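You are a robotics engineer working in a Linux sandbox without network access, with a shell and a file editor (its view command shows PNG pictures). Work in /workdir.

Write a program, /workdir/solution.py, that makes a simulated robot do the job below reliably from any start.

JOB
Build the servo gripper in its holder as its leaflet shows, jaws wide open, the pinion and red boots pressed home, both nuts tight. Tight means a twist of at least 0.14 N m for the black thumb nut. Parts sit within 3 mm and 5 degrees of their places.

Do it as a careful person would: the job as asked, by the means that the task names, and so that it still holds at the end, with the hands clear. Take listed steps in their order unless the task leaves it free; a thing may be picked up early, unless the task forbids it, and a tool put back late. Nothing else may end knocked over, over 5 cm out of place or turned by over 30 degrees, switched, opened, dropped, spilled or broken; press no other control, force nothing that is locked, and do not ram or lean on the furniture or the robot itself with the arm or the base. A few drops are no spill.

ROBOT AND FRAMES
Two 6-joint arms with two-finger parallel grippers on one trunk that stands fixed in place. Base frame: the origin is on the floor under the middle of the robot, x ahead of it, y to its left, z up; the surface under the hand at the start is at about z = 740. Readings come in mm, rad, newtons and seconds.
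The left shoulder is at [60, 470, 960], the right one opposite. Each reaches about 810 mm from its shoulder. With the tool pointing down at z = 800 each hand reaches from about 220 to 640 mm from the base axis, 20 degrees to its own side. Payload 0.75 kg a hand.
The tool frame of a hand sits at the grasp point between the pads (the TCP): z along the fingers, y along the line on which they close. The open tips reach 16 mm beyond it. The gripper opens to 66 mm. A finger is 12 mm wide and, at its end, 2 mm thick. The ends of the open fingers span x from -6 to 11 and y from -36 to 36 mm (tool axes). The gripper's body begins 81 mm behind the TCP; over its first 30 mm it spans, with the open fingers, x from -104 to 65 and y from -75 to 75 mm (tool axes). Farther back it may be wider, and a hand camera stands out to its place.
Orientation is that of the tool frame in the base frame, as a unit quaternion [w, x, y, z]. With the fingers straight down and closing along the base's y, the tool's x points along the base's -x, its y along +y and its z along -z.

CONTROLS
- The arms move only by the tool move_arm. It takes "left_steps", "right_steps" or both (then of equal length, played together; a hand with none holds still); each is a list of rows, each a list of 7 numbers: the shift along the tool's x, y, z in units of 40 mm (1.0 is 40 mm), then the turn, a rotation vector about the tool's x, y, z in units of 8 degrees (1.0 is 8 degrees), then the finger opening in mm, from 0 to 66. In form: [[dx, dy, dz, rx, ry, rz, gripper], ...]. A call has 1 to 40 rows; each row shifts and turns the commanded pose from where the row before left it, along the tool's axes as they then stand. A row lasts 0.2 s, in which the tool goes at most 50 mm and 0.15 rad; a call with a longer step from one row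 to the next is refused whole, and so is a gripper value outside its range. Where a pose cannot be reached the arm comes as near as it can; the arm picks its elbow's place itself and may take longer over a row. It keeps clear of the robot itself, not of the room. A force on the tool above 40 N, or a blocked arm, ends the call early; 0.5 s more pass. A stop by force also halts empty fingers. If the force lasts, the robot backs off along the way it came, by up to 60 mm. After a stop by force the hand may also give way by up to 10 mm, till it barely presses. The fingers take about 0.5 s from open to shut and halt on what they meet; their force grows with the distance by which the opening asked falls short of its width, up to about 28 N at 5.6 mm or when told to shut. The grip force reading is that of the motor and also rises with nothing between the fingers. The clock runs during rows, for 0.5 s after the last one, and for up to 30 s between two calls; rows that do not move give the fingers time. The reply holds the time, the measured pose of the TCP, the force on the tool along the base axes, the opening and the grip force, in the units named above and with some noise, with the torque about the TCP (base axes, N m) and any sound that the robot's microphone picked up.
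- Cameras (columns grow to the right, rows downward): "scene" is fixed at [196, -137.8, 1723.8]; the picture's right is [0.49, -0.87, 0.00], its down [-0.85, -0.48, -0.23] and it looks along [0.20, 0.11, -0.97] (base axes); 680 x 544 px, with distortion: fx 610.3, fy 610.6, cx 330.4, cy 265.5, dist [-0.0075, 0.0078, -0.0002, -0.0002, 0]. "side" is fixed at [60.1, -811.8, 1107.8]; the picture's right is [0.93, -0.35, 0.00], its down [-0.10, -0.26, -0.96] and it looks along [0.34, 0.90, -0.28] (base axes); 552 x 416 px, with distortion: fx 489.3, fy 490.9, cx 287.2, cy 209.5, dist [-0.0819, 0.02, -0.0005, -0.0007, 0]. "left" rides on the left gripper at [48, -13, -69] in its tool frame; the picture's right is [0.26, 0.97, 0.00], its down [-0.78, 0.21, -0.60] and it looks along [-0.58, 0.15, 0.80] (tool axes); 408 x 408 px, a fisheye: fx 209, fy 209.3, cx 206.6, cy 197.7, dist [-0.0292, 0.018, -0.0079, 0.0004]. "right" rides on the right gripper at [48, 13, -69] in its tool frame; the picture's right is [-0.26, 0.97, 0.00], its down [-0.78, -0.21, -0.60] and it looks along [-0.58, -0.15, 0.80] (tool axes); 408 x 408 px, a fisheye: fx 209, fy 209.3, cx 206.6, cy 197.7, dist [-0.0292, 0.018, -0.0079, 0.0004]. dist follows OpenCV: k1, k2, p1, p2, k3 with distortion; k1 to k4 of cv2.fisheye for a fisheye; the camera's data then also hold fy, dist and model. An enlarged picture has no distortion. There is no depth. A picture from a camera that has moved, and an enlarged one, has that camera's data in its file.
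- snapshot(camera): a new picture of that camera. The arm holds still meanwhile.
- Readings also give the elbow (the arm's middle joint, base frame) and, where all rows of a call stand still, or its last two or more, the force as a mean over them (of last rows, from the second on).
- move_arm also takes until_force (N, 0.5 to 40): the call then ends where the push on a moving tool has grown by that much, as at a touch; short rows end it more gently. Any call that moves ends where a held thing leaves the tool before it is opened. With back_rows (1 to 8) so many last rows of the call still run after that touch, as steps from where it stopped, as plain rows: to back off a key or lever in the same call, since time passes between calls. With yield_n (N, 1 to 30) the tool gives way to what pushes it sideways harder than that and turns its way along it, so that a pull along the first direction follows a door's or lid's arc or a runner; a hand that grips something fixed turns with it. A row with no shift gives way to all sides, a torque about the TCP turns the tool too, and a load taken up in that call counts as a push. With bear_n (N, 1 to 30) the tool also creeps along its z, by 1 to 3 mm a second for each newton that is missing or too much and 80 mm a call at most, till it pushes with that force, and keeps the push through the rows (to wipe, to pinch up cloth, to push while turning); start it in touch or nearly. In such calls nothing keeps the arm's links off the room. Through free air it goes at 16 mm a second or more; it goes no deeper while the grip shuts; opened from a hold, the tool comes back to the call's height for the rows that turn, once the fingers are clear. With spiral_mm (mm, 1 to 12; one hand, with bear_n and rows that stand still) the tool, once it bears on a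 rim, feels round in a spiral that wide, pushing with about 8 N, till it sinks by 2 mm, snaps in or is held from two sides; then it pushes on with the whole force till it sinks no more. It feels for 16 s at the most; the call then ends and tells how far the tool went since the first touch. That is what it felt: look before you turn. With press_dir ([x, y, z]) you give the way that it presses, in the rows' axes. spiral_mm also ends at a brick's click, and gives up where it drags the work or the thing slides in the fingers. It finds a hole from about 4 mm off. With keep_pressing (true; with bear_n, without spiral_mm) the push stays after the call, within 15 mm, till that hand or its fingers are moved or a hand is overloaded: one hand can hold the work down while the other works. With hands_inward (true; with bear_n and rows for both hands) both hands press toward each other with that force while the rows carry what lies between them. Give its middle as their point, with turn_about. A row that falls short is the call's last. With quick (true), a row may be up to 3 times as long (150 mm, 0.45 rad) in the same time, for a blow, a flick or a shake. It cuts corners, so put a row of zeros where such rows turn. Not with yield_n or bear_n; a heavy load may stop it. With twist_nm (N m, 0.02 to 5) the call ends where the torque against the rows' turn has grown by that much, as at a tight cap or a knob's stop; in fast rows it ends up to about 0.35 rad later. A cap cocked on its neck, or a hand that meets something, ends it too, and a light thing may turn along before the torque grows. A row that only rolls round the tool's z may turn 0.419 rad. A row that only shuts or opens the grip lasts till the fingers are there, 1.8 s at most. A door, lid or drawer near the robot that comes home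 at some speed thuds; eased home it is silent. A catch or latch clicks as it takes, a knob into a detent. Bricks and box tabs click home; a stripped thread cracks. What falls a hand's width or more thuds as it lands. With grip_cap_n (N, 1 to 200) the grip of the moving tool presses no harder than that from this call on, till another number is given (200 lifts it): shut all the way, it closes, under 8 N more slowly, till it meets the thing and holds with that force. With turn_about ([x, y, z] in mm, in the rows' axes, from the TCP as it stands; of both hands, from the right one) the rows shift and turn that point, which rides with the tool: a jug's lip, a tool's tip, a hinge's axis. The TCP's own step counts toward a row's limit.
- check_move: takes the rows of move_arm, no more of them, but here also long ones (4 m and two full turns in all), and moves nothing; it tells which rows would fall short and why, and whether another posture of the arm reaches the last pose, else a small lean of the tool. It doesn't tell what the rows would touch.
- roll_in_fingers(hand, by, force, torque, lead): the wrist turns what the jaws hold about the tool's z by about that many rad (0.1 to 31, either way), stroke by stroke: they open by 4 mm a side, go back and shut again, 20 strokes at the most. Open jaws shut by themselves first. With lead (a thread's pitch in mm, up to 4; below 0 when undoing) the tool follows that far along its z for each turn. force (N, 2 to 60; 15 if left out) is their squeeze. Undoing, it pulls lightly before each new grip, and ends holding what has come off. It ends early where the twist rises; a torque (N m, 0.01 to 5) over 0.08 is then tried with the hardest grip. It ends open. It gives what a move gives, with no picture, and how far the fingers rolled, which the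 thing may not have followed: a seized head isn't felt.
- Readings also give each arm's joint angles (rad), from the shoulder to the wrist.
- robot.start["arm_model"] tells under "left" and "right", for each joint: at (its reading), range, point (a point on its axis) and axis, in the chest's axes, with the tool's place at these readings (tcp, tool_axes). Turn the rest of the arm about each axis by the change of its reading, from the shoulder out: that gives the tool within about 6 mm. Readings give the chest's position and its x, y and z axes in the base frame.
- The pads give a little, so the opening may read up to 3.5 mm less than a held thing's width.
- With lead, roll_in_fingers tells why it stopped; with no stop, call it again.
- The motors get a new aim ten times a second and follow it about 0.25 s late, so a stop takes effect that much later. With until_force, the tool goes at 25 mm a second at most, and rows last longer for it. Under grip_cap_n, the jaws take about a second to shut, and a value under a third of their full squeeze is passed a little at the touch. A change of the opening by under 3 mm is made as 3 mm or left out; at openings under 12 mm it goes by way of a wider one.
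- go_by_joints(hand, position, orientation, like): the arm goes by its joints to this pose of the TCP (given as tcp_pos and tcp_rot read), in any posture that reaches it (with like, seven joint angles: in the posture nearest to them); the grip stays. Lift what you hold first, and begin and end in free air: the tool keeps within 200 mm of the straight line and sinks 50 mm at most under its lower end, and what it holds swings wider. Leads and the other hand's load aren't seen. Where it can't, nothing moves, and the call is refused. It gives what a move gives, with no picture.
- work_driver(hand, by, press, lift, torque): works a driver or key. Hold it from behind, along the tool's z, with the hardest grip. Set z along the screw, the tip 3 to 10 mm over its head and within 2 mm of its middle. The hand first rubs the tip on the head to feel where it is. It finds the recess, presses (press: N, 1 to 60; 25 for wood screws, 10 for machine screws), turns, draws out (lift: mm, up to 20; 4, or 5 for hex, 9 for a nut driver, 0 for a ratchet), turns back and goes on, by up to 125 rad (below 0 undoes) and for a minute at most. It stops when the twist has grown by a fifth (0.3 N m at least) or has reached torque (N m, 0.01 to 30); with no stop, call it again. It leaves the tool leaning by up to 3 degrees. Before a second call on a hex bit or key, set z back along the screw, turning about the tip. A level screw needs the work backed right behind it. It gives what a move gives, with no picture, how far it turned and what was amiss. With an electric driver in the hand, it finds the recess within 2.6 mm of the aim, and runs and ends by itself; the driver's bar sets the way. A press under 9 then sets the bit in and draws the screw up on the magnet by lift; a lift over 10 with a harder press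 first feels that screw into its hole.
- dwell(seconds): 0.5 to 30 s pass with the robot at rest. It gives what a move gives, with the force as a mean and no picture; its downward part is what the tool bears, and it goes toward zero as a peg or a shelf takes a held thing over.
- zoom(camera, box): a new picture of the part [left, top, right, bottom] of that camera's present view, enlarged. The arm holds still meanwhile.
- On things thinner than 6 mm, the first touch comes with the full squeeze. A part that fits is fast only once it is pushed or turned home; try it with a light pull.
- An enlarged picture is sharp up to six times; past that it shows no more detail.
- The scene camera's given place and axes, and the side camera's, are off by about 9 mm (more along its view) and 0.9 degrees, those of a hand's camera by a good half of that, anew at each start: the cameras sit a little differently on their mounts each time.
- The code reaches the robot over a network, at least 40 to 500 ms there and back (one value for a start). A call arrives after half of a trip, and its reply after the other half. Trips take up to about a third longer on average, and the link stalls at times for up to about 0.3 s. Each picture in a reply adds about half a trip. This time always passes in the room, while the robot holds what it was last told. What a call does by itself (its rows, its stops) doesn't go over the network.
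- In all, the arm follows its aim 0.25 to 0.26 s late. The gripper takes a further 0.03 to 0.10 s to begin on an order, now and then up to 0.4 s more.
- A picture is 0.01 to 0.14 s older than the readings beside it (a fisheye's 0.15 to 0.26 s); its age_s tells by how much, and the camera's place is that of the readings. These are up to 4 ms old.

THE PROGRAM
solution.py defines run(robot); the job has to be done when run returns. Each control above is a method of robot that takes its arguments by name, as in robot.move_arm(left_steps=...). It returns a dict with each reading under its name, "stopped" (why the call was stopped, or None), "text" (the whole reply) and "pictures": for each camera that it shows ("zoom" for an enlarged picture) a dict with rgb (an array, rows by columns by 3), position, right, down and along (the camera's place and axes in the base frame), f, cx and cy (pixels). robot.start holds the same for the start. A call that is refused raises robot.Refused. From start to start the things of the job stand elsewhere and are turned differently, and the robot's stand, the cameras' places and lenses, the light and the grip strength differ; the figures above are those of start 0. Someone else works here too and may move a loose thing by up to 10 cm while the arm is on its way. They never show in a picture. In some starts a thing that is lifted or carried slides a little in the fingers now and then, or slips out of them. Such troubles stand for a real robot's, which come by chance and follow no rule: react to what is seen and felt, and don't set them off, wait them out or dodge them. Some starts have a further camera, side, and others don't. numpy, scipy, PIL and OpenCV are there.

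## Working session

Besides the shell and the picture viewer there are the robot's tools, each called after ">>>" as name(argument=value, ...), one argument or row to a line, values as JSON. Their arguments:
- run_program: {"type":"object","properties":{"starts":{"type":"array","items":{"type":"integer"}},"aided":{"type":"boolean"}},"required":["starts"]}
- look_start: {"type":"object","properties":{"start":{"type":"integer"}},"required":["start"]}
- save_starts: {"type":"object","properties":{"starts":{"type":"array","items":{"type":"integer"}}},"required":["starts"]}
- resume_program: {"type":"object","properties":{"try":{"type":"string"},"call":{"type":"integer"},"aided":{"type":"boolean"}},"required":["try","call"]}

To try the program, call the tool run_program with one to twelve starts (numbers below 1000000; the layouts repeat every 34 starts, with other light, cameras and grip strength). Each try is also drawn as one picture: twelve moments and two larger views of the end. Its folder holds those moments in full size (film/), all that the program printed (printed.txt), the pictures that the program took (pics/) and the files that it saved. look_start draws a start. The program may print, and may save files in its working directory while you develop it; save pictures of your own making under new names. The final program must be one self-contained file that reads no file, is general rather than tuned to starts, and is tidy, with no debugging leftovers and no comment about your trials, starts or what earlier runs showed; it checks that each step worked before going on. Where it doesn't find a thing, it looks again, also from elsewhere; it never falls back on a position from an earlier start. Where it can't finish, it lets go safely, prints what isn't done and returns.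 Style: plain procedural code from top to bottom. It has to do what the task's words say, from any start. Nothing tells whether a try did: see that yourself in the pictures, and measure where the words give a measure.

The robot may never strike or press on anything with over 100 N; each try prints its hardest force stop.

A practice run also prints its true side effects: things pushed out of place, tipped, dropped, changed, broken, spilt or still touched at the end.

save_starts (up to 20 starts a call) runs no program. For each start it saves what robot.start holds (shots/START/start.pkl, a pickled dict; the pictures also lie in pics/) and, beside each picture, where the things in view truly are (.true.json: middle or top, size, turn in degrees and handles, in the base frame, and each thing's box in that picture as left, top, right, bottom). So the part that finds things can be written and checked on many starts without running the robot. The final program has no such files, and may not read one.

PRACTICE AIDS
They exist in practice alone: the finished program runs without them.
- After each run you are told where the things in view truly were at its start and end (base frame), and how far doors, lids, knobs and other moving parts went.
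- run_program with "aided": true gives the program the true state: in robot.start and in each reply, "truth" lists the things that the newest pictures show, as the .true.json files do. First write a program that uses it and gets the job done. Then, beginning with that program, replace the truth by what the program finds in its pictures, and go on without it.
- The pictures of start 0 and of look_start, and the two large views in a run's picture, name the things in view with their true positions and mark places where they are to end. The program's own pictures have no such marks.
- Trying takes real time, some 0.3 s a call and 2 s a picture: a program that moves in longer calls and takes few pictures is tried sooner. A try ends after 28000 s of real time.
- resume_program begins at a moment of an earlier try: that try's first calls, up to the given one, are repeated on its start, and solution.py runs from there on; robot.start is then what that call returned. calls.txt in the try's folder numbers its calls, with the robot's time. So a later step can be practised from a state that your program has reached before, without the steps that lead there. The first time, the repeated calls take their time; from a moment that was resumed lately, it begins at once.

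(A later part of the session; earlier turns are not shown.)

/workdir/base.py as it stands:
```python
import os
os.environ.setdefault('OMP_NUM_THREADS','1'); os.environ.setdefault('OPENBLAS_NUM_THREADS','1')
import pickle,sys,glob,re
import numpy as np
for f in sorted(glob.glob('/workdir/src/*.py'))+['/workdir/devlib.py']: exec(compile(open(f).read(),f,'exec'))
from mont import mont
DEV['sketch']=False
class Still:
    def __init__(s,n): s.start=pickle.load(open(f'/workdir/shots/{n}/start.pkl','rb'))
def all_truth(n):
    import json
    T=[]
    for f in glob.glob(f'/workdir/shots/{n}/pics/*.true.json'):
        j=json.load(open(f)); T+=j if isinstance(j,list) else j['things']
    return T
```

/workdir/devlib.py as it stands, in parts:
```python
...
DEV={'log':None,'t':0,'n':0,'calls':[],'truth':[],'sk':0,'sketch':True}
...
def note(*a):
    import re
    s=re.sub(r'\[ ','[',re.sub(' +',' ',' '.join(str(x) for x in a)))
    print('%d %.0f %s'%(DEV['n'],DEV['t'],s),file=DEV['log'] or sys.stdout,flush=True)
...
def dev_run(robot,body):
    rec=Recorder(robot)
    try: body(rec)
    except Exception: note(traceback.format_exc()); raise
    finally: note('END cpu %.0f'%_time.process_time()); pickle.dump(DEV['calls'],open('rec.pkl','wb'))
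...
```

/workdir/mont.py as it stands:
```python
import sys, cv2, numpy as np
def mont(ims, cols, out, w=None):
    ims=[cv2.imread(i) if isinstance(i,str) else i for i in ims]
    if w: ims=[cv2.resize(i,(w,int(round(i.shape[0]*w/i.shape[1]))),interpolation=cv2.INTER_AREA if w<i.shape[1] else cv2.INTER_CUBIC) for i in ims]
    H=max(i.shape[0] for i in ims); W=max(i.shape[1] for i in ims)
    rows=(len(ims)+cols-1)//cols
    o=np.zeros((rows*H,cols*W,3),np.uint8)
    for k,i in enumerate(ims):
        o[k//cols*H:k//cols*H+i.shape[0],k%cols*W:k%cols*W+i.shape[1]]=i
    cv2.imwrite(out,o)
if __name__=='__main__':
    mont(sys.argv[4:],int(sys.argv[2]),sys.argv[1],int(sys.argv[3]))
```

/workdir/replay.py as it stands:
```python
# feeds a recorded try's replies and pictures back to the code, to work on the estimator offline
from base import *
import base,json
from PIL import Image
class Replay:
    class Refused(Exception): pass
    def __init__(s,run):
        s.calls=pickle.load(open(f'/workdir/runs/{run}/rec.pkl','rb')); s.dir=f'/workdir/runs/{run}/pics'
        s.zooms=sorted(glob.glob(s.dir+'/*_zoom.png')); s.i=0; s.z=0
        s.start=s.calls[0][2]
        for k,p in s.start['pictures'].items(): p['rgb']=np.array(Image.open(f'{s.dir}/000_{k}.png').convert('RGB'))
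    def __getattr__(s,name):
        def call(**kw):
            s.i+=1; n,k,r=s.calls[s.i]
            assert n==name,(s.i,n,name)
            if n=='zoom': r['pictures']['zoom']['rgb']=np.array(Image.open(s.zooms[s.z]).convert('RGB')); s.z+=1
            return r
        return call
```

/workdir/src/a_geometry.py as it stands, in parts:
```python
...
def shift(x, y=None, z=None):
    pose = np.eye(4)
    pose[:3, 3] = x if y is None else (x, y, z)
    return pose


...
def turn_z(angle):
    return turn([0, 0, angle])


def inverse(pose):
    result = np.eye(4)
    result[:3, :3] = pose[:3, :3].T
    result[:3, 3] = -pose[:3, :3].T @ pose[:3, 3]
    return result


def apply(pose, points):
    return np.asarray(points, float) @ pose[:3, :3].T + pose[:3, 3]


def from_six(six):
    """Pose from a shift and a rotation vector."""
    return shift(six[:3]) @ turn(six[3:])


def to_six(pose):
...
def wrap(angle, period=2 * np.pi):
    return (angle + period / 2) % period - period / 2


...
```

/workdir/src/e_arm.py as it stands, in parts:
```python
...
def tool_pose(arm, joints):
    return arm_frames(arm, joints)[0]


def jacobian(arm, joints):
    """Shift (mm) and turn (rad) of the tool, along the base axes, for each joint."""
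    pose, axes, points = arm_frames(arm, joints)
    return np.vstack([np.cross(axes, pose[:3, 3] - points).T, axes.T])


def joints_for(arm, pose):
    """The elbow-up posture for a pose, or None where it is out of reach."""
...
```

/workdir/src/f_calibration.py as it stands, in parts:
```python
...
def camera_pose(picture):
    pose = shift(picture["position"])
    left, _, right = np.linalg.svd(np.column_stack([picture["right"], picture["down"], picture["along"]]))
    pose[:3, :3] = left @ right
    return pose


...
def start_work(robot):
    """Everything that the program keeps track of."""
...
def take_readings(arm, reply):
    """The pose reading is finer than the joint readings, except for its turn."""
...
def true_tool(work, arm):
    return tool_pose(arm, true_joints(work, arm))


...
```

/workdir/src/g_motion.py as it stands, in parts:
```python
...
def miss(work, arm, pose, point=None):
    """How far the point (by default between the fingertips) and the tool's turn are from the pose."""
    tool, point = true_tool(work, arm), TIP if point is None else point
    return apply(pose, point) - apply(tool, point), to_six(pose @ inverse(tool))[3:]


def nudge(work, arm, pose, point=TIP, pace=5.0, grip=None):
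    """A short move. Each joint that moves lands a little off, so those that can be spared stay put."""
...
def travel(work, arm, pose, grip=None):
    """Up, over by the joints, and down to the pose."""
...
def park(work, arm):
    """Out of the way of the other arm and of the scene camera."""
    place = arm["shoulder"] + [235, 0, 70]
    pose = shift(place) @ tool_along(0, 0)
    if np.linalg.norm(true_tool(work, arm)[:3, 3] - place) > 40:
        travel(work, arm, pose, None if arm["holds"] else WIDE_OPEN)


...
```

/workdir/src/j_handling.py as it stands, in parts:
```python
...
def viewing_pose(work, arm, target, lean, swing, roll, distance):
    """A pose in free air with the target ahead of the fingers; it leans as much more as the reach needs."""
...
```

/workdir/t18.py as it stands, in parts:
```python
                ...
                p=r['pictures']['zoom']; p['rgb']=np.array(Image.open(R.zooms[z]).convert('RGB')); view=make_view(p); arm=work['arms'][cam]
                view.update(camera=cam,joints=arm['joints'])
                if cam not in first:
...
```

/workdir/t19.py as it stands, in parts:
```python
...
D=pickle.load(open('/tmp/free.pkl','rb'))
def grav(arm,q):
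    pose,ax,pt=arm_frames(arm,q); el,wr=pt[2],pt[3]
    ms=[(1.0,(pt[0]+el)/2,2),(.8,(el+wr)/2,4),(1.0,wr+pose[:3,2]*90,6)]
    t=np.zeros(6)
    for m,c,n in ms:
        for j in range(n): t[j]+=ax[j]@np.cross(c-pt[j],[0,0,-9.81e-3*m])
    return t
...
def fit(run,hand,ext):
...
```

```bash
cd /workdir; python3 - <<'EOF'
from replay import *
for run in('015_start14','015_start3','015_start0'):
    R=Replay(run); work=start_work(R); print(run)
    for i,(n,k,r) in enumerate(R.calls[:50]):
        if n=='move_arm':
            for a in work['arms'].values(): take_readings(a,r)
            t=r['time']
        if n=='zoom' and k['camera']=='right':
            p=r['pictures']['zoom']; a=work['arms']['right']; q=joints_for(a,camera_pose(p)@inverse(a['mount']))
            print(i,((q-a['joints'])*1000).round(1),p.get('age_s'),r.get('time'),t)
print(np.round(R.start['arm_model']['right']['point'],1),np.round(R.start['arm_model']['right']['axis'],3),R.start['arm_model']['right']['range'],R.start['arm_model']['right']['at'])
EOF
```

```text
015_start14
30 [ 1.2  0.4 -2.7 -3.3  2.3  3.1] 0.198 None 73.5
31 [ 1.2  0.9 -3.6 -3.5  2.4  3.2] 0.191 None 73.5
33 [ 1.1  1.7 -3.2 -1.8  1.8  1.5] 0.173 None 76.4
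35 [-1.4 -1.5  5.4  6.2 -3.3 -6.4] 0.173 None 80.2
37 [ 0.2 -0.4 -0.4 -0.8  1.5  1.3] 0.197 None 84.3
39 [ 1.9  1.2 -1.6 -4.2  2.4  1.3] 0.181 None 87.6
41 [ 1.8 -4.3 10.6 -6.5 -8.3  7.8] 0.178 None 91.6
43 [ 2.6 -7.2 12.5  1.9 -7.3  0.1] 0.186 None 95.0
45 [-0.3 -4.1  6.4 -0.4 -2.5  2.3] 0.201 None 101.0
47 [  2.   -5.9  12.4   5.1 -10.5  -4.4] 0.169 None 108.5
49 [-0.6 -4.4  8.1 -3.8 -5.6  5.2] 0.193 None 116.7
015_start3
30 [ 0.7 -3.4  5.8  0.3 -4.1  0.4] 0.187 None 73.8
31 [ 0.7 -3.1  4.9  0.3 -3.9  0.4] 0.185 None 73.8
33 [ 0.1 -3.   3.9  0.8 -1.3 -1. ] 0.201 None 77.1
35 [-1.8 -0.6 -1.6  0.2  2.9 -1.8] 0.197 None 81.0
37 [ 0.8 -2.   1.7 -0.7 -0.1 -0. ] 0.204 None 85.2
39 [ 0.2 -3.9  9.3 -1.8 -5.5  3.4] 0.211 None 88.6
41 [-1.8 -8.2 16.8  1.8 -9.3 -1.1] 0.201 None 92.7
43 [ 0.6 -2.8  4.9  0.2 -2.4 -0.3] 0.203 None 97.9
45 [-1.2 -5.3 11.1  5.3 -2.4 -7.7] 0.2 None 101.2
47 [-0.1 -1.1  0.7 -2.1 -0.7  0.5] 0.187 None 107.0
49 [-2.4 -3.5  8.2  5.  -3.7 -8.4] 0.211 None 114.2
015_start0
30 [ 0.3  2.  -3.2  0.9 -9.2  0.5] 0.244 None 83.2
31 [  0.4   2.   -3.1   0.8 -11.4   0.5] 0.252 None 83.2
33 [ 0.7  0.2  0.8  1.1 -3.   1.6] 0.257 None 87.3
35 [ 0.9 -0.2  2.1 -7.5 -2.2 10.2] 0.248 None 92.0
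37 [ 1.1  0.1 -0.1 -2.7 -1.1  1.2] 0.236 None 96.5
39 [ 1.2 -0.3  0.4  1.7 -2.4 -0.3] 0.242 None 100.3
41 [  1.   -1.7   2.5   7.1  -3.4 -11.5] 0.25 None 104.9
43 [ 1.5 -1.1  0.9  3.8  1.6  0. ] 0.233 None 108.8
45 [ 0.5 -1.6  2.9 -3.1  0.3  2.1] 0.257 None 115.9
47 [ 1.7 -2.3  2.4 -1.9  1.2  2.1] 0.243 None 122.8
[[  60.  -470.   -48. ]
 [  60.  -470.     0. ]
 [  60.  -470.     0. ]
 [ 132.6 -407.9  290.6]
 [ 283.6 -278.8  267.5]
 [ 359.1 -214.2  256. ]
 [ 357.7 -215.1  151.3]] [[ 0.    0.    1.  ]
 [-0.65  0.76  0.  ]
 [ 0.    0.    0.  ]
 [-0.65  0.76  0.  ]
 [ 0.76  0.65 -0.12]
 [-0.65  0.76  0.  ]
 [-0.01 -0.01 -1.  ]] [[-3.05433, 3.05433], [-1.81514, 1.22173], [0.0, 0.0], [0.03491, 3.10669], [-3.05433, 3.05433], [-1.8326, 2.19911], [-3.05433, 3.05433]] [0.70756, 0.12165, 0.0, 1.56451, 0.00192, 1.47131, 0.70337]
```

```bash
cd /workdir; cat > solution.py <<'EOF'
import sys; sys.path.insert(0,'/workdir')
from base import *
import base
def run(robot): dev_run(robot,body)
def watch(work,arm,tag):
    Q=[arm['joints']]; P=[apply(true_tool(work,arm),TIP)]; ts=[DEV['t']]
    for _ in range(4):
        r=work['robot'].dwell(seconds=.5); take_readings(arm,r); Q.append(arm['joints']); P.append(apply(true_tool(work,arm),TIP)); ts.append(DEV['t'])
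    note('W',tag,'dt %.2f'%(ts[1]-ts[0]),*[(d*1000).round().astype(int) for d in np.diff(Q,axis=0)],*[d.round(1) for d in np.diff(P,axis=0)[:2]])
def body(robot):
    work=start_work(robot); park(work,work['arms']['left']); arm=work['arms']['right']
    work['estimate'][:2]=[485,0]
    for ang in CALIBRATION_VIEWS[:4]:
        T=viewing_pose(work,arm,np.array([485,0,775.]),*ang); travel(work,arm,T); watch(work,arm,'travel')
        for d in([0,0,-8],[0,0,-5],[2,0,0],[0,-2,0],[0,0,8]):
            T=shift(d)@T; nudge(work,arm,T); watch(work,arm,d); note('   miss',miss(work,arm,T)[0].round(1))
EOF
```

```text
(no output)
```

>>> run_program(
  starts=[14,0],
  aided=true,
)

```text
start 14: the program ran to its end; ended at 135 s after 121 calls; force stops 0; side effects: none; picture: runs/016_start14/film.png
truly, at the start (base frame, mm): gripper servo middle [360.0, 112.0, 761.0], turned 131.0 degrees; guide plate middle [572.0, 236.0, 746.0], turned -72.0 degrees; gripper cover middle [314.0, -43.0, 744.0], turned -63.0 degrees; rack jaw middle [386.0, 210.0, 765.0], turned 66.0 degrees; rack jaw middle [309.0, 242.0, 765.0], turned -158.0 degrees; pinion middle [593.0, -17.0, 752.0], turned -53.0 degrees; finger boot middle [276.0, 82.0, 749.0], turned 151.0 degrees; black thumb nut middle [403.0, -60.0, 748.0], turned -95.0 degrees; finger boot middle [529.0, -28.0, 749.0], turned 174.0 degrees; black thumb nut middle [304.0, 183.0, 748.0], turned -126.0 degrees; battery middle [286.0, -175.0, 747.0], turned -93.0 degrees; battery middle [328.0, -175.0, 747.0], turned -86.0 degrees; yellow gear motor middle [405.0, -175.0, 751.0], turned -90.0 degrees; rover wheel middle [406.0, -255.0, 771.0], turned 0.0 degrees; bumper middle [303.0, -285.0, 749.0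], turned -96.0 degrees; gripper housing middle [485.0, 95.0, 778.0], turned -90.0 degrees
truly, at the end (base frame, mm): gripper servo middle [360.0, 112.0, 761.0], turned 131.0 degrees; guide plate middle [572.0, 236.0, 746.0], turned -72.0 degrees; gripper cover middle [314.0, -43.0, 744.0], turned -63.0 degrees; rack jaw middle [386.0, 210.0, 765.0], turned 66.0 degrees; rack jaw middle [309.0, 242.0, 765.0], turned -158.0 degrees; pinion middle [593.0, -17.0, 752.0], turned -53.0 degrees; finger boot middle [276.0, 82.0, 749.0], turned 151.0 degrees; black thumb nut middle [403.0, -60.0, 748.0], turned -95.0 degrees; finger boot middle [529.0, -28.0, 749.0], turned 174.0 degrees; black thumb nut middle [304.0, 183.0, 748.0], turned -126.0 degrees; gripper housing middle [485.0, 95.0, 778.0], turned -90.0 degrees; yellow gear motor middle [405.0, -175.0, 751.0], turned -90.0 degrees; battery middle [328.0, -175.0, 747.0], turned -86.0 degrees; controller deck middle [546.0, -196.0, 750.0], turned -93.0 degrees; battery middle [286.0, -175.0, 747.0], turned -93.0 degrees; rover wheel middle [406.0, -255.0, 771.0], turned 0.0 degrees

start 0: the program ran to its end; ended at 166 s after 121 calls; force stops 0; side effects: none; picture: runs/016_start0/film.png
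truly, at the start (base frame, mm): gripper servo middle [381.0, 93.0, 761.0], turned -78.0 degrees; guide plate middle [519.0, 86.0, 746.0], turned 10.0 degrees; gripper cover middle [408.0, -231.0, 744.0], turned 125.0 degrees; rack jaw middle [321.0, -243.0, 765.0], turned -106.0 degrees; rack jaw middle [290.0, 56.0, 765.0], turned -135.0 degrees; pinion middle [393.0, -153.0, 752.0], turned -139.0 degrees; finger boot middle [578.0, -190.0, 749.0], turned 178.0 degrees; black thumb nut middle [414.0, -97.0, 748.0], turned -86.0 degrees; finger boot middle [503.0, -173.0, 749.0], turned 71.0 degrees; black thumb nut middle [594.0, -50.0, 748.0], turned -105.0 degrees; yellow gear motor middle [405.0, -325.0, 751.0], turned -90.0 degrees; battery middle [328.0, -325.0, 747.0], turned -86.0 degrees; battery middle [286.0, -325.0, 747.0], turned -93.0 degrees; rover wheel middle [406.0, -405.0, 771.0], turned 0.0 degrees; gripper housing middle [485.0, -55.0, 778.0], turned -90.0 degrees; bumper middle [303.0, -435.0, 749.0], turned -96.0 degrees
truly, at the end (base frame, mm): gripper servo middle [381.0, 93.0, 761.0], turned -78.0 degrees; guide plate middle [519.0, 86.0, 746.0], turned 10.0 degrees; gripper cover middle [408.0, -231.0, 744.0], turned 125.0 degrees; rack jaw middle [321.0, -243.0, 765.0], turned -106.0 degrees; rack jaw middle [290.0, 56.0, 765.0], turned -135.0 degrees; pinion middle [393.0, -153.0, 752.0], turned -139.0 degrees; finger boot middle [578.0, -190.0, 749.0], turned 178.0 degrees; black thumb nut middle [414.0, -97.0, 748.0], turned -86.0 degrees; finger boot middle [503.0, -173.0, 749.0], turned 71.0 degrees; black thumb nut middle [594.0, -50.0, 748.0], turned -105.0 degrees; gripper housing middle [485.0, -55.0, 778.0], turned -90.0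 degrees; leaflet middle [741.0, -65.0, 873.0], turned -90.0 degrees; yellow gear motor middle [405.0, -325.0, 751.0], turned -90.0 degrees; battery middle [328.0, -325.0, 747.0], turned -86.0 degrees; controller deck middle [546.0, -346.0, 750.0], turned -93.0 degrees; battery middle [286.0, -325.0, 747.0], turned -93.0 degrees
```

```bash
cd /workdir; for d in runs/016_*; do echo == $d; grep -v TEXT $d/log.txt | cut -d' ' -f3- | awk '/miss/{print " | "$0;next}{printf "%s",$0; if($2=="travel")print ""}' | head -19; done
```

```text
== runs/016_start0
W travel dt 1.40 [0 1 -1 0 -1 -3] [0 0 0 0 -1 0] [0 0 0 0 0 0] [0 1 -1 0 -1 0] [0.3 0.3 -0. ] [0. 0.1 -0.1]
W [0, 0, -8] dt 1.40 [0 0 0 0 0 0] [0 1 -1 0 0 0] [0 1 -1 0 1 0] [0 0 -1 1 0 1] [0.1 0.1 0.1] [0.1 0. 0. ] |  miss [0.8 0.4 -0.2]
W [0, 0, -5] dt 1.30 [0 0 0 0 -1 0] [0 1 -1 0 0 0] [0 1 -1 0 0 0] [0 0 0 0 0 0] [0.1 0.1 -0. ] [0.1 0.1 0. ] |  miss [-0. -0.3 -0.5]
W [2, 0, 0] dt 1.30 [0 0 0 0 0 0] [0 0 0 0 0 0] [0 0 0 0 0 0] [0 0 0 0 0 0] [0. -0.1 -0.1] [-0. -0. -0.1] |  miss [-1. -0.6 1.6]
W [0, -2, 0] dt 1.40 [0 -1 0 0 -1 0] [0 0 -1 0 1 0] [0 -1 0 0 1 0] [0 -1 0 0 0 1] [0.3 0.2 0.5] [0.1 -0. 0.5] |  miss [1.1 0.3 -3.8]
W [0, 0, 8] dt 1.30 [0 -3 0 -2 -2 -2] [0 -1 1 0 0 0] [0 -1 0 0 0 0] [0 0 0 0 0 1] [0.8 0.1 1.8] [0. 0. 0.3] |  miss [-0.7 0.3 -3.4]
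W travel dt 1.40 [0 -1 2 1 -1 1] [0 -1 1 0 -1 0] [0 -1 1 0 0 0] [0 -1 1 0 -1 0] [-0.2 -0. 0.1] [0. -0.1 0.3]
W [0, 0, -8] dt 1.40 [0 0 0 0 0 0] [0 0 0 0 0 1] [0 1 -1 0 1 0] [0 0 -1 0 1 0] [-0. -0. -0.1] [0. -0. -0.2] |  miss [1.1 0.6 3.8]
W [0, 0, -5] dt 1.40 [0 0 2 0 -3 0] [0 1 0 0 0 0] [0 0 0 1 1 0] [0 0 0 0 1 0] [0.1 -0.2 -0.6] [-0.1 -0.1 -0.3] |  miss [-0. -0.1 3.3]
W [2, 0, 0] dt 1.30 [0 -1 -1 0 1 0] [0 -1 0 0 0 0] [0 -1 -1 0 1 0] [0 -1 0 0 0 0] [0.4 -0. 0.8] [0.1 0.1 0.5] |  miss [-0.4 -0.9 -4.1]
W [0, -2, 0] dt 1.30 [0 1 -2 0 2 0] [0 0 0 0 0 0] [0 0 -1 0 0 0] [0 1 -1 0 0 0] [0.2 -0. 0.1] [0.1 0.1 0. ] |  miss [1.6 0.1 4.6]
W [0, 0, 8] dt 1.30 [0 -1 1 0 0 0] [0 -1 1 0 0 0] [0 0 -1 0 1 0] [-1 -1 0 0 0 -1] [-0. -0.1 0.4] [-0.1 -0.2 0.2] |  miss [-0.5 0.8 -2.4]
W travel dt 1.30 [0 -2 2 -2 -2 0] [0 0 0 0 0 0] [0 0 0 0 -1 0] [0 -1 1 0 0 0] [-0. -0.3 0.4] [-0.1 -0.1 0.1]
W [0, 0, -8] dt 1.30 [0 1 0 0 0 0] [0 0 0 0 0 0] [0 0 0 0 0 0] [0 0 0 0 0 0] [0. -0.1 -0.3] [-0.3 0.1 -0.3] |  miss [1.2 0.8 5.6]
W [0, 0, -5] dt 1.40 [0 1 0 5 0 -4] [0 0 0 0 0 0] [0 0 0 0 0 0] [0 0 0 0 0 0] [-0. 0.3 0.1] [0.1 -0. -0.1] |  miss [1.1 0.1 0.6]
W [2, 0, 0] dt 1.40 [0 1 0 -2 1 1] [0 0 0 0 -1 0] [0 0 1 0 -1 0] [0 0 0 0 -1 1] [-0. -0.2 -0.4] [0. 0. -0.2] |  miss [-0.7 0.2 0. ]
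W [0, -2, 0] dt 1.30 [0 0 1 1 1 -1] [0 0 0 0 0 0] [0 0 1 0 -1 0] [0 0 1 0 0 0] [-0.2 -0.2 -0.3] [-0.1 -0. -0.3] |  miss [0.8 -0.5 1.4]
W [0, 0, 8] dt 1.40 [0 -1 0 -1 1 0] [0 -1 0 0 -1 0] [0 -1 0 0 0 0] [0 0 0 0 1 0] [-0. 0. 0.4] [0.2 -0. 0.3] |  miss [-0.2 0.6 -3.6]
W travel dt 1.30 [0 1 -2 -1 1 -1] [0 0 -1 0 0 0] [0 0 -1 0 1 0] [0 0 0 0 0 0] [0.4 0. 0.2] [0.1 0.1 0. ]
== runs/016_start14
W travel dt 1.00 [0 4 -7 0 0 -3] [0 0 0 0 0 0] [0 0 -1 0 1 0] [0 0 0 0 0 0] [0.8 0.8 -0.1] [0.1 0.1 0. ]
W [0, 0, -8] dt 1.10 [0 0 0 0 0 0] [0 0 -1 0 1 0] [0 0 0 0 0 1] [0 0 0 0 0 0] [-0.1 -0.1 -0.1] [-0.1 -0. -0.1] |  miss [0.2 1. -0.1]
W [0, 0, -5] dt 1.00 [0 0 0 1 0 0] [1 1 0 0 -1 0] [0 0 0 0 0 0] [0 0 0 0 0 -1] [-0.1 0.1 -0.3] [-0.1 0.3 -0.3] |  miss [-0.3 -1. -2.9]
W [2, 0, 0] dt 1.10 [-1 0 2 1 -3 0] [0 0 0 0 0 0] [0 0 0 0 0 0] [0 0 0 0 0 0] [0.2 0.2 -0.2] [0. -0.1 -0.2] |  miss [1.5 -0.9 0.7]
W [0, -2, 0] dt 1.00 [0 1 0 0 1 0] [0 0 0 0 0 0] [0 0 0 0 0 0] [0 0 0 0 0 0] [-0.1 -0.2 -0.3] [0. -0.1 -0.2] |  miss [0.2 -0.8 1.8]
W [0, 0, 8] dt 1.10 [0 -2 0 0 0 0] [0 -1 0 0 0 0] [0 -1 0 1 0 0] [0 0 0 -1 0 0] [0.4 -0.1 1.3] [0.1 -0. 0.4] |  miss [1.4 0.5 -4.7]
W travel dt 1.10 [0 -1 0 0 0 1] [0 0 0 0 0 0] [0 0 0 0 0 0] [0 -1 0 0 1 0] [-0. 0. 0.3] [0.1 -0.1 0.2]
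W [0, 0, -8] dt 1.00 [0 1 0 0 0 0] [0 0 0 0 0 0] [0 0 0 0 0 0] [0 0 0 0 0 0] [0. 0. -0.2] [-0. -0. -0.2] |  miss [0.3 0.8 4.3]
W [0, 0, -5] dt 1.10 [0 3 0 0 2 0] [0 0 -1 0 1 0] [0 0 0 0 0 0] [0 0 0 0 0 0] [-0.7 -0.3 -2. ] [0.1 -0. 0. ] |  miss [0.5 0.2 2.4]
W [2, 0, 0] dt 1.10 [0 -3 1 -2 -2 0] [0 0 0 1 0 0] [0 -1 0 0 0 0] [0 -1 0 0 0 0] [0.6 0.3 1.8] [0.2 0.1 0.4] |  miss [0.5 -1.3 -2.2]
W [0, -2, 0] dt 1.00 [0 2 0 0 0 -1] [0 0 0 0 0 0] [0 0 1 0 -1 0] [0 1 0 0 0 1] [-0. -0.4 -1.2] [-0.1 -0.1 -0.2] |  miss [0.9 0.1 1.9]
W [0, 0, 8] dt 1.10 [0 -1 0 0 0 0] [0 0 -2 0 1 0] [0 -1 0 0 -1 0] [0 -1 -1 0 0 0] [0.1 0.2 0.6] [0.3 0.3 0.6] |  miss [-0.3 0.5 0.1]
W travel dt 1.10 [0 0 0 0 0 0] [0 -1 1 0 -1 0] [0 0 0 0 0 0] [0 -1 1 0 0 0] [-0. -0.1 0.1] [-0.1 0. 0.2]
W [0, 0, -8] dt 1.10 [0 2 0 4 0 -4] [0 0 0 0 0 0] [0 0 0 0 0 0] [0 0 0 -1 0 0] [-0.2 0.2 -0.7] [-0. -0.1 -0.2] |  miss [0.5 0.7 6.1]
W [0, 0, -5] dt 1.10 [0 0 0 0 0 0] [0 1 0 2 0 -1] [0 0 0 0 0 0] [0 0 0 0 0 0] [0.2 -0.1 -0.2] [0. 0. -0.2] |  miss [0.2 0.8 1.7]
W [2, 0, 0] dt 1.10 [0 0 1 -5 -4 5] [0 0 0 0 -1 0] [0 0 0 0 0 0] [0 0 1 0 -1 0] [0.6 -0.6 -0.5] [-0. -0. -0.1] |  miss [0.9 0.1 0.9]
W [0, -2, 0] dt 1.00 [0 -1 0 -2 0 0] [0 0 -1 0 0 0] [0 -1 0 0 0 0] [0 0 0 0 0 0] [0.2 -0.1 0.4] [0.2 0.1 0.3] |  miss [-0.7 -0.2 -4.3]
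W [0, 0, 8] dt 1.10 [0 -1 0 0 0 0] [0 -1 0 0 -1 0] [0 -1 0 0 0 0] [0 -1 0 0 1 -1] [0. -0.1 0.4] [0.1 0. 0.3] |  miss [0.7 -0.3 -1.1]
W travel dt 1.10 [0 0 0 0 -2 -1] [0 0 0 0 0 0] [0 0 0 0 0 0] [0 0 0 0 -1 0] [0.3 0.3 0. ] [-0. 0.1 -0.1]
```

```bash
cd /workdir; cat > t20.py <<'EOF'
from replay import *
def series(run,hand):
    R=Replay(run); work=start_work(R); a=work['arms'][hand]; cmd=tool_pose(a,a['joints']); out=[]; qc=a['joints'].copy()
    for i,(n,k,r) in enumerate(R.calls):
        if n in('move_arm','dwell'):
            q0=a['joints'].copy(); take_readings(a,r); rows=k.get(hand+'_steps',[]); c0=qc
            for row in rows: cmd=cmd@from_six(np.array(row[:6])*ROW_UNITS)
            q=joints_for(a,cmd); qc=qc+wrap(q-qc) if q is not None else qc
            tau=jacobian(a,a['joints']).T@np.concatenate([a['force'],a['torque']*1000])/1000
            out.append(dict(i=i,n=n,rows=len(rows),dc=qc-c0,dq=a['joints']-q0,s=qc-a['joints'],tau=tau,q=a['joints'].copy(),F=a['force']))
    return out
if __name__=='__main__':
    S=series(sys.argv[1],sys.argv[2]); f=lambda v:' '.join('%4d'%x for x in np.round(v*1000))
    for o in S[int(sys.argv[3]):int(sys.argv[4])]:
        if o['rows']: print('%3d %2d dc'%(o['i'],o['rows']),f(o['dc']),'| dq',f(o['dq']),'| s',f(o['s']),'| tau',' '.join('%5.2f'%x for x in -o['tau']))
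EOF
python3 t20.py 016_start14 right 0 200; python3 - <<'EOF'
from replay import *
np.set_printoptions(precision=5)
R=Replay('015_start3'); work=start_work(R)
for i,(n,k,r) in enumerate(R.calls[:50]):
    if n=='move_arm':
        for a in work['arms'].values(): take_readings(a,r)
    if n=='zoom' and k['camera']=='right':
        p=r['pictures']['zoom']; a=work['arms']['right']; x=to_six(inverse(a['mount'])@inverse(tool_pose(a,a['joints']))@camera_pose(p)); print(x[:3].round(1),(x[3:]*1000).round(1),p['right'],p['position'])
EOF
```

```text
  2  9 dc -228  545 -338    5 -393 -1060 | dq -229  546 -341    7 -385 -1058 | s    1    0    3   -3   -8   -1 | tau -0.16 -1.36 -3.97  0.01 -3.53  0.01
  7  1 dc    0    1    0    5   14    0 | dq    0    1   -1    3   10    0 | s    2   -4   12   -1   -5    2 | tau -0.17 -0.40 -1.02  0.04 -0.78  0.01
 12  2 dc    0    9    0    2  -15    0 | dq    0    3    0    2  -10    1 | s    2    2   12   -1  -11    0 | tau -0.14  1.16  0.02  0.10 -0.65  0.02
 17  1 dc   -4    5    0    0   -5   -4 | dq    0    4    0    1   -1   -1 | s   -2    0   12   -3  -14   -3 | tau -0.17  0.34 -0.95  0.03 -1.31  0.01
 22  1 dc   -5    0    0    0   13   -6 | dq   -4    0    2    0    0   -4 | s   -3    0    8   -4    3   -5 | tau -0.54  2.26  2.03 -0.17  1.06 -0.02
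 27  2 dc   -1  -49   -2    0   10   -2 | dq    0  -19   -4    2   22    0 | s   -4  -31   10   -6  -10   -7 | tau -0.55 -1.14  1.55 -0.24  2.21 -0.00
 32  6 dc  -91  -96  301  250 -295  249 | dq  -91 -101  307  247 -300  240 | s   -4  -22    4   -2   -5    2 | tau -0.18 -0.65  2.43 -0.11  2.40  0.07
 37  2 dc    0   48   -1    3  -11    0 | dq   -1   21   -1    4  -10    4 | s   -3    6    5   -2   -7   -2 | tau  0.01  1.54  0.91 -0.02 -0.03  0.03
 42  1 dc    0    5    0    3   -5  -13 | dq    0    3    0    5   -5  -13 | s   -2    7    5   -4   -7   -2 | tau -0.44  0.04 -1.53  0.01 -1.23 -0.01
 47  1 dc   -3  -36    1    0   -8    0 | dq    0   -2    0    0   -5    1 | s   -5  -31    7   -4  -11   -3 | tau  0.18 -2.00  0.57 -0.08  1.14 -0.06
 52  1 dc   -5   36   -1    0   16   -4 | dq   -3    4   -1    0   10   -1 | s   -7    6    8   -2   -2   -6 | tau  0.08  0.90  0.21 -0.10 -0.15 -0.06
 57  2 dc   -1  -50    1    0    7    0 | dq   -3  -13    0    3   11   -3 | s   -4  -34    9   -5   -7   -4 | tau  0.22 -2.93 -1.40  0.23  0.21 -0.05
 62 16 dc  -21 -232  539  483 -597 1152 | dq  -22 -243  545  484 -600 1143 | s   -3  -21    6   -6   -5    5 | tau  0.65 -1.80  2.12 -0.09  1.28  0.07
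 67  3 dc    0   59    0   31    0  -36 | dq    0   37   -1   35   -1  -33 | s   -2    5    5   -9   -3    3 | tau -0.00  1.34  0.74  0.00 -0.02  0.10
 72  1 dc    0    0    0   11   -5  -13 | dq    0    0    0    3    0   -5 | s   -2    3    5   -4   -7   -2 | tau -0.72  1.59  0.21 -0.08 -0.53  0.04
 77  1 dc    0    0    0   12  -11  -16 | dq    0   -1    0   22   -5  -29 | s   -1    2    5  -16  -13   12 | tau -0.53  0.83  0.08 -0.11 -0.45 -0.03
 82  1 dc    0  -34    0  -33    0   30 | dq    0  -10    0  -35    1   35 | s   -2  -22    3   -9   -8    2 | tau  0.83 -2.08  0.50 -0.01  0.63 -0.05
 87  1 dc    0  -10    0  -13   16   14 | dq    0   -7    0   -3   11    7 | s   -1  -23    3  -16   -3    9 | tau -0.17 -2.50  0.15  0.02  0.69  0.04
 92 15 dc  200  327 -681 -890  674 -545 | dq  197  307 -688 -900  681 -535 | s    2    0   10   -6  -11   -1 | tau  0.26 -0.27 -1.57 -0.08 -1.48 -0.03
 97  2 dc    2    8    0    0    3    9 | dq    3    3    0    0    1    3 | s    1    4    9   -6   -6    6 | tau  0.27  2.51  1.46  0.08  0.12 -0.02
102  2 dc    0   12    0   -4  -12    3 | dq   -1    9    1    0  -10   -1 | s    1    6    8  -10   -8   10 | tau -0.14  1.16 -0.18 -0.12 -0.86 -0.05
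107  1 dc    0    2    0  -12   -4    6 | dq    0    2    0  -16   -5   13 | s    1    4    8   -7   -7    2 | tau  0.12  2.15  1.08  0.09 -0.00 -0.00
112  1 dc    0  -35    0   -4   18   -8 | dq    1   -4    2   -1   14   -6 | s    0  -28    5  -10   -2    1 | tau -0.19 -0.65  2.50 -0.08  2.76 -0.06
117  2 dc  -12  -12    0   31    0  -16 | dq   -8   -9    0   23    1  -16 | s   -4  -27    4   -2   -3    1 | tau -0.36 -1.77  0.23 -0.03  1.08  0.02
[ 0.4  0.  -0.5] [-1.5  0.8  0.6] [-0.5974  0.7937  0.1143] [430.7 -11.  894. ]
[ 0.4  0.2 -0.4] [-1.9  0.9  0.7] [-0.5974  0.7937  0.1144] [430.8 -10.9 894.1]
[ 0.2  0.2 -0.7] [-0.1  0.7  0.1] [-0.0669  0.8364  0.5441] [450.6  -4.6 920.5]
[ 0.9  0.6 -0.5] [-0.1  0.4 -0.7] [ 0.9625 -0.0231  0.27  ] [477.7  37.9 952.8]
[ 0.3  0.3 -0.6] [-0.4  1.  -0.6] [-0.0718  0.9392  0.3359] [400.1  48.2 897.8]
[ 0.4 -0.6 -0.3] [-0.9 -0.1  0.2] [-0.7899  0.4112 -0.455 ] [422.    5.8 912.1]
[ 1.4 -0.1 -0.5] [-1.1 -1.  -0.1] [-0.1594 -0.8557 -0.4924] [519.   21.9 939.6]
[ 0.2 -0.  -0.9] [-0.   0.8 -0.2] [-0.6185  0.7618  0.1928] [413.5 -20.1 873.1]
[ 0.7 -0.1 -1. ] [-1.2  0.5  0.2] [-0.9769 -0.1053 -0.1855] [542.5 -73.9 876.7]
[ 0.4  0.4 -0. ] [-0.7  1.9  0.8] [0.3789 0.6585 0.6503] [366.9 116.8 896.1]
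[ 0.9 -0.3 -1.2] [ 0.6 -0.7 -1.9] [-0.3991 -0.6248 -0.671 ] [570.3 -49.9 911.8]
```

```bash
cd /workdir; cat > t21.py <<'EOF'
from t20 import *
for run,hand in[('016_start0','right'),('014_start8','right'),('014_start2','left'),('014_start14','left'),('015_start9','left')]:
    S=[o for o in series(run,hand) if o['rows']]
    print(run,hand)
    for j in(1,):
        print('  ',' '.join(('%s%+d%s'%('T' if o['rows']>4 else '', round(o['s'][j]*1000),'v' if o['dq'][j]>.002 else '^' if o['dq'][j]<-.002 else '.'))+('(%.1f)'%o['q'][1] if o['rows']>4 else '')+('!' if o['F'][2]>8 else '') for o in S))
    if '015' in run: continue
    for j in(0,2,3,4,5):
        print('   j%d'%(j+1),*['%s %.1f+-%.1f n%d'%(nm,np.mean(v),np.std(v),len(v)) for nm,sg in(('pos',1),('neg',-1)) for v in [[o['s'][j]*1000 for o in S if o['rows']<=4 and o['dq'][j]*sg>.0025 and o['F'][2]<8]] if v],'travel',*['%.1f+-%.1f'%(np.mean(v),np.std(v)) for sg in(1,-1) for v in [[o['s'][j]*1000 for o in S if o['rows']>4 and o['dq'][j]*sg>0]] if v])
EOF
python3 t21.py
```

```text
016_start0 right
   T-3v(0.9) -4. -8v -10. -38^ -37^ T-29^(0.8) +4v +1v -29^ -5v -33^ T-23^(0.5) +5v +4. +2. +1. -23^ T-3v(0.8) -2v +1v -2v -37. -31^
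   j1 neg -2.1+-0.5 n3 travel 0.0+-0.8 -1.5+-0.4
   j3 pos 10.0+-6.7 n2 neg 15.5+-5.3 n2 travel 11.1+-0.7 8.9+-0.2
   j4 pos 4.2+-5.9 n8 neg 3.4+-2.9 n4 travel 12.9+-2.7 3.6+-2.7
   j5 pos -5.4+-5.3 n8 neg -6.4+-4.6 n7 travel -11.3+-0.0 -10.0+-3.0
   j6 pos -0.4+-4.2 n5 neg -3.6+-5.0 n9 travel -8.2+-6.1 -6.6+-1.2
014_start8 right
   T-8^(-0.4) T-1v(0.9) T-38^(0.9) T-26^(0.6) T+1v(0.9) T-29^(0.8) T-26^(0.7) T+5v(1.0) +0v +0v +4v +15.! -19v -28^ T+6^(0.9) +4v +4v +11v +25v! -6. -31^ T+7^(0.5) +10v +6v +11v! -8. T-17^(0.3) T+7v(0.5) +7v +6v +11v! +27.! -5. T-19^(0.3) T-3^(-0.4)
   j1 pos 2.5+-0.0 n1 travel 1.7+-0.2 0.7+-3.5
   j3 pos 4.8+-2.1 n2 neg 4.9+-9.9 n4 travel 7.1+-7.6 -1.1+-8.0
   j4 pos 3.8+-4.0 n4 neg -1.1+-0.0 n1 travel 0.1+-7.8 0.1+-2.7
   j5 pos 1.5+-2.0 n2 neg -9.8+-6.2 n11 travel 5.3+-7.9 -7.6+-4.5
   j6 pos -0.0+-2.7 n5 neg 0.8+-2.0 n3 travel 1.0+-5.9 -0.8+-6.2
014_start2 left
   T-16^(-0.4) T-7v(0.9) T-27^(0.8) T-25^(0.5) T-1v(0.9) T-26^(0.7) T-25^(0.6) T-5^(-0.4) T-12v(1.0) -48. -6. -1v +11.! -19. -30^ T+2^(0.8) +1v +3v +10v! -14. -21^ T+18^(0.5) +11v +10v +14v! -5. T-13^(0.3) T+11v(0.5) +13v +9v +15v! -6.
   j1 pos 0.2+-1.1 n3 travel 1.4+-1.7 -0.7+-1.2
   j3 pos 29.0+-6.2 n2 neg 8.5+-11.1 n4 travel 7.0+-5.6 14.3+-17.8
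   j4 pos 2.4+-3.2 n6 neg 5.0+-4.0 n4 travel -0.8+-7.4 -2.8+-7.9
   j5 pos -6.3+-2.8 n2 neg -11.2+-4.4 n9 travel 2.2+-7.4 -9.5+-7.4
   j6 pos -7.5+-3.4 n5 neg -4.3+-5.4 n5 travel -2.7+-7.7 -2.4+-2.4
014_start14 left
   T-6^(-0.4) T+2v(0.6) T-24^(0.5) T-22^(0.4) T+2v(0.6) T-24^(0.5) T-26^(0.4) T-12^(-0.4) T+4v(0.7) +2v +7v +22.! -10. -25^ T+1^(0.6) +4v +13v! -12. -19^ T+10v(0.7) +6v +10v! +24.! -7. T-32^(0.6) T-1v(0.7) -3v +2v +17.! -15.
   j1 pos 6.7+-0.0 n1 travel 3.0+-3.3 3.9+-4.2
   j3 pos 9.3+-2.0 n2 neg -5.3+-0.0 n1 travel 9.7+-5.0 1.8+-5.0
   j4 pos 13.0+-0.0 n1 neg 8.4+-7.9 n5 travel 5.9+-8.3 -0.3+-6.7
   j5 pos 4.0+-2.2 n2 neg -9.0+-5.6 n6 travel 1.6+-8.0 -7.6+-3.7
   j6 pos -2.2+-5.2 n2 neg -4.1+-3.5 n5 travel 0.8+-6.3 5.7+-4.7
015_start9 left
   T-5^(-0.4) T-4v(0.9) T-5v(1.0) T-26^(0.7) T+0v(1.0) T-33^(0.9) T-24^(0.7) T-2v(1.0) T-5v(1.0) T-25^(0.6) T+9v(0.7) T-10^(-0.4)
```

```bash
cd /workdir; sed -i "s/view.update(camera=cam,joints=arm\['joints'\])/arm['joints']=joints_for(arm,camera_pose(p)@inverse(arm['mount'])); view.update(camera=cam,joints=arm['joints'])/" t18.py; python3 t18.py 015_start14 015_start3 015_start9 015_start1 015_start17 >/dev/null; cat > t22.py <<'EOF'
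from t19 import *
for run,hand in [('015_start14','right'),('015_start14','left'),('015_start3','left')]:
    s,r=fit(run,hand,[]); print(run,hand,'%.0f'%(2*s.cost),s.x[:4],s.x[4:10]/DEG)
    d=D[run]; arm=d['arms'][hand]; M=[m for m in d['M'] if m['cam']==hand]
    mount=inverse(M[0]['seen']); mount=arm['mount']@from_six(s.x[10:16]); H=shift(*{'015_start14':(485,95),'015_start3':(535,95)}[run],740)@turn_z(-np.pi/2)
    for m in M[1:]:
        T=H@inverse(m['seen'])@inverse(mount); q=joints_for(arm,T); e=to_six(inverse(tool_pose(arm,m['q']))@T)
        print('   q',m['q'].round(2),'dq',(wrap(q-m['q'])/DEG).round(1),'dir',m['dir'].round().astype(int),'grav',grav(arm,m['q']).round(1)[3:5])
EOF
python3 t22.py
```

```text
015_start14 right 178 [475.27 119.17 735.49  -1.54] [-1.35  0.09 -0.45 10.16 -2.35 -1.57]
   q [ 0.93  0.84  0.96 -0.    0.94  0.  ] dq [-3.3 -3.7  5.9 10.9 -5.1 -2.4] dir [ 1  1 -1  0 -1  1] grav [0.  0.3]
   q [0.86 1.   0.71 0.18 1.08 0.32] dq [-3.3 -4.8  8.2 11.  -5.9 -3. ] dir [-1  1 -1  1  1  1] grav [-0.1  0.3]
   q [0.87 0.8  1.15 0.35 0.65 1.69] dq [-3.2 -3.   4.3 11.1 -3.7 -3.1] dir [ 1 -1  1  1 -1  1] grav [-0.2  0.4]
   q [ 1.06  0.95  0.81 -0.4   0.96  0.85] dq [-3.2 -4.5  7.4 10.1 -5.7 -0.6] dir [ 1  1 -1 -1  1 -1] grav [0.3 0.3]
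   q [ 1.11  1.01  0.67 -0.55  1.12 -0.28] dq [-3.1 -5.3  8.8  9.8 -5.8  0.4] dir [ 1  1 -1 -1  1 -1] grav [0.4 0.2]
   q [ 1.02  0.9   0.93 -0.37  0.76 -2.08] dq [-3.1 -3.6  5.5  9.8 -4.3 -0.9] dir [-1 -1  1  1 -1 -1] grav [0.2 0.4]
   q [ 0.72  1.01  0.79  0.58  1.03 -1.74] dq [-3.4 -3.9  6.7 11.4 -4.6 -4.4] dir [-1  1 -1  1  1  1] grav [-0.4  0.2]
   q [ 1.24  1.    0.79 -0.94  1.03  2.01] dq [-2.9 -4.5  7.2  9.  -4.4  1.1] dir [ 1  1  0 -1 -1  1] grav [0.6 0.1]
   q [ 0.76  0.85  1.06  0.57  0.79 -2.68] dq [-3.4 -3.   4.7 11.6 -3.5 -3.5] dir [-1 -1  1  1 -1 -1] grav [-0.3  0.3]
   q [ 1.2   0.86  1.04 -0.94  0.81  2.79] dq [-2.9 -3.4  5.1  9.  -3.6  0.2] dir [ 1  1 -1 -1  0  1] grav [0.5 0.1]
015_start14 left 182 [486.87  96.87 741.45  -1.56] [-0.86 -0.1  -0.02  1.62  0.49 -2.7 ]
   q [ 0.71  0.56  1.36 -0.01  1.08  0.01] dq [-0.5  0.2 -0.5  1.5  0.8 -2.8] dir [ 1  1 -1  1 -1  0] grav [0.  0.1]
   q [ 0.84  0.51  1.52 -0.33  0.84 -0.1 ] dq [-0.6  0.2 -0.5  1.8  1.  -2.6] dir [ 1 -1  1 -1 -1 -1] grav [0.2 0.2]
   q [ 0.87  0.35  1.94 -1.05  0.36 -1.02] dq [-0.4  0.1 -0.3  2.   1.  -2.7] dir [ 1 -1  1 -1 -1 -1] grav [0.2 0.1]
   q [ 0.66  0.59  1.43  0.1   0.9  -0.78] dq [-0.6  0.2 -0.2  1.2  0.6 -3.2] dir [-1  1 -1  1  1  1] grav [-0.1  0.2]
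   q [0.58 0.47 1.6  0.41 0.78 0.17] dq [-0.5  0.2 -0.3  1.3  0.6 -2.9] dir [-1 -1  1  1 -1  1] grav [-0.2  0.2]
   q [0.69 0.41 1.82 0.36 0.33 1.95] dq [-0.8  0.  -0.   2.6  0.7 -4.5] dir [ 1 -1  1 -1 -1  1] grav [-0.1  0.4]
   q [ 1.    0.61  1.44 -0.62  0.95  2.04] dq [-0.8 -0.2  0.3  2.3 -0.2 -3.2] dir [ 1  1 -1 -1  1  1] grav [0.4 0. ]
   q [ 0.47  0.61  1.41  0.56  0.96 -2.09] dq [-0.5  0.  -0.   1.5  0.5 -2.5] dir [-1  1 -1  1  0 -1] grav [-0.3  0.1]
   q [ 1.06  0.39  1.95 -1.45  0.6  -2.68] dq [-0.8  0.   0.1  1.5  0.2 -2.1] dir [ 1 -1  1 -1 -1 -1] grav [ 0.4 -0.3]
   q [0.4  0.4  1.94 1.35 0.6  2.81] dq [-0.5  0.  -0.3  0.7  0.5 -2.2] dir [-1  1  1  1 -1  1] grav [-0.3 -0.2]
015_start3 left 62 [540.68  99.73 740.53  -1.57] [ 0.53  0.22 -0.2  -2.44 -1.08 -0.43]
   q [ 0.67  0.66  1.17 -0.01  1.16  0.  ] dq [ 1.2  0.   0.2 -2.5 -1.2 -0.1] dir [ 1  1 -1  0 -1  0] grav [0.  0.1]
   q [ 0.75  0.63  1.3  -0.24  0.96 -0.2 ] dq [ 1.3  0.1  0.  -2.3 -1.  -0. ] dir [ 1 -1  1 -1 -1 -1] grav [0.2 0.2]
   q [ 0.78  0.45  1.77 -0.83  0.42 -1.24] dq [ 1.5  0.3 -0.2 -2.8 -0.4  0.8] dir [ 1 -1  1 -1 -1 -1] grav [0.2 0.2]
   q [ 0.58  0.71  1.2   0.17  1.02 -0.82] dq [ 1.4 -0.2  0.7 -2.9 -1.8  0.1] dir [-1  1 -1  1  1  1] grav [-0.1  0.2]
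   q [0.51 0.59 1.4  0.44 0.88 0.18] dq [ 1.3 -0.   0.3 -2.7 -1.4 -0.1] dir [-1 -1  1  1 -1  1] grav [-0.3  0.2]
   q [0.61 0.5  1.64 0.33 0.43 2.  ] dq [ 1.4 -0.   0.2 -3.  -1.3  0.5] dir [ 1 -1  1 -1 -1  1] grav [-0.1  0.4]
   q [ 0.89  0.73  1.21 -0.51  1.05  1.9 ] dq [ 1.2  0.   0.1 -2.2 -1.2 -0.1] dir [ 1  1 -1 -1  1 -1] grav [0.4 0.1]
   q [ 0.4   0.74  1.18  0.6   1.07 -2.05] dq [ 1.3 -0.2  0.7 -2.6 -1.6 -0. ] dir [-1  1 -1  1  0 -1] grav [-0.4  0.1]
   q [ 0.95  0.47  1.79 -1.3   0.63 -2.85] dq [ 1.3  0.2 -0.1 -2.2 -0.7 -0.1] dir [ 1 -1  1 -1 -1 -1] grav [ 0.4 -0.2]
   q [0.34 0.49 1.79 1.34 0.62 2.89] dq [ 1.5 -0.2  0.4 -2.5 -1.7 -0.3] dir [-1  1  1  1 -1  1] grav [-0.4 -0.2]
```

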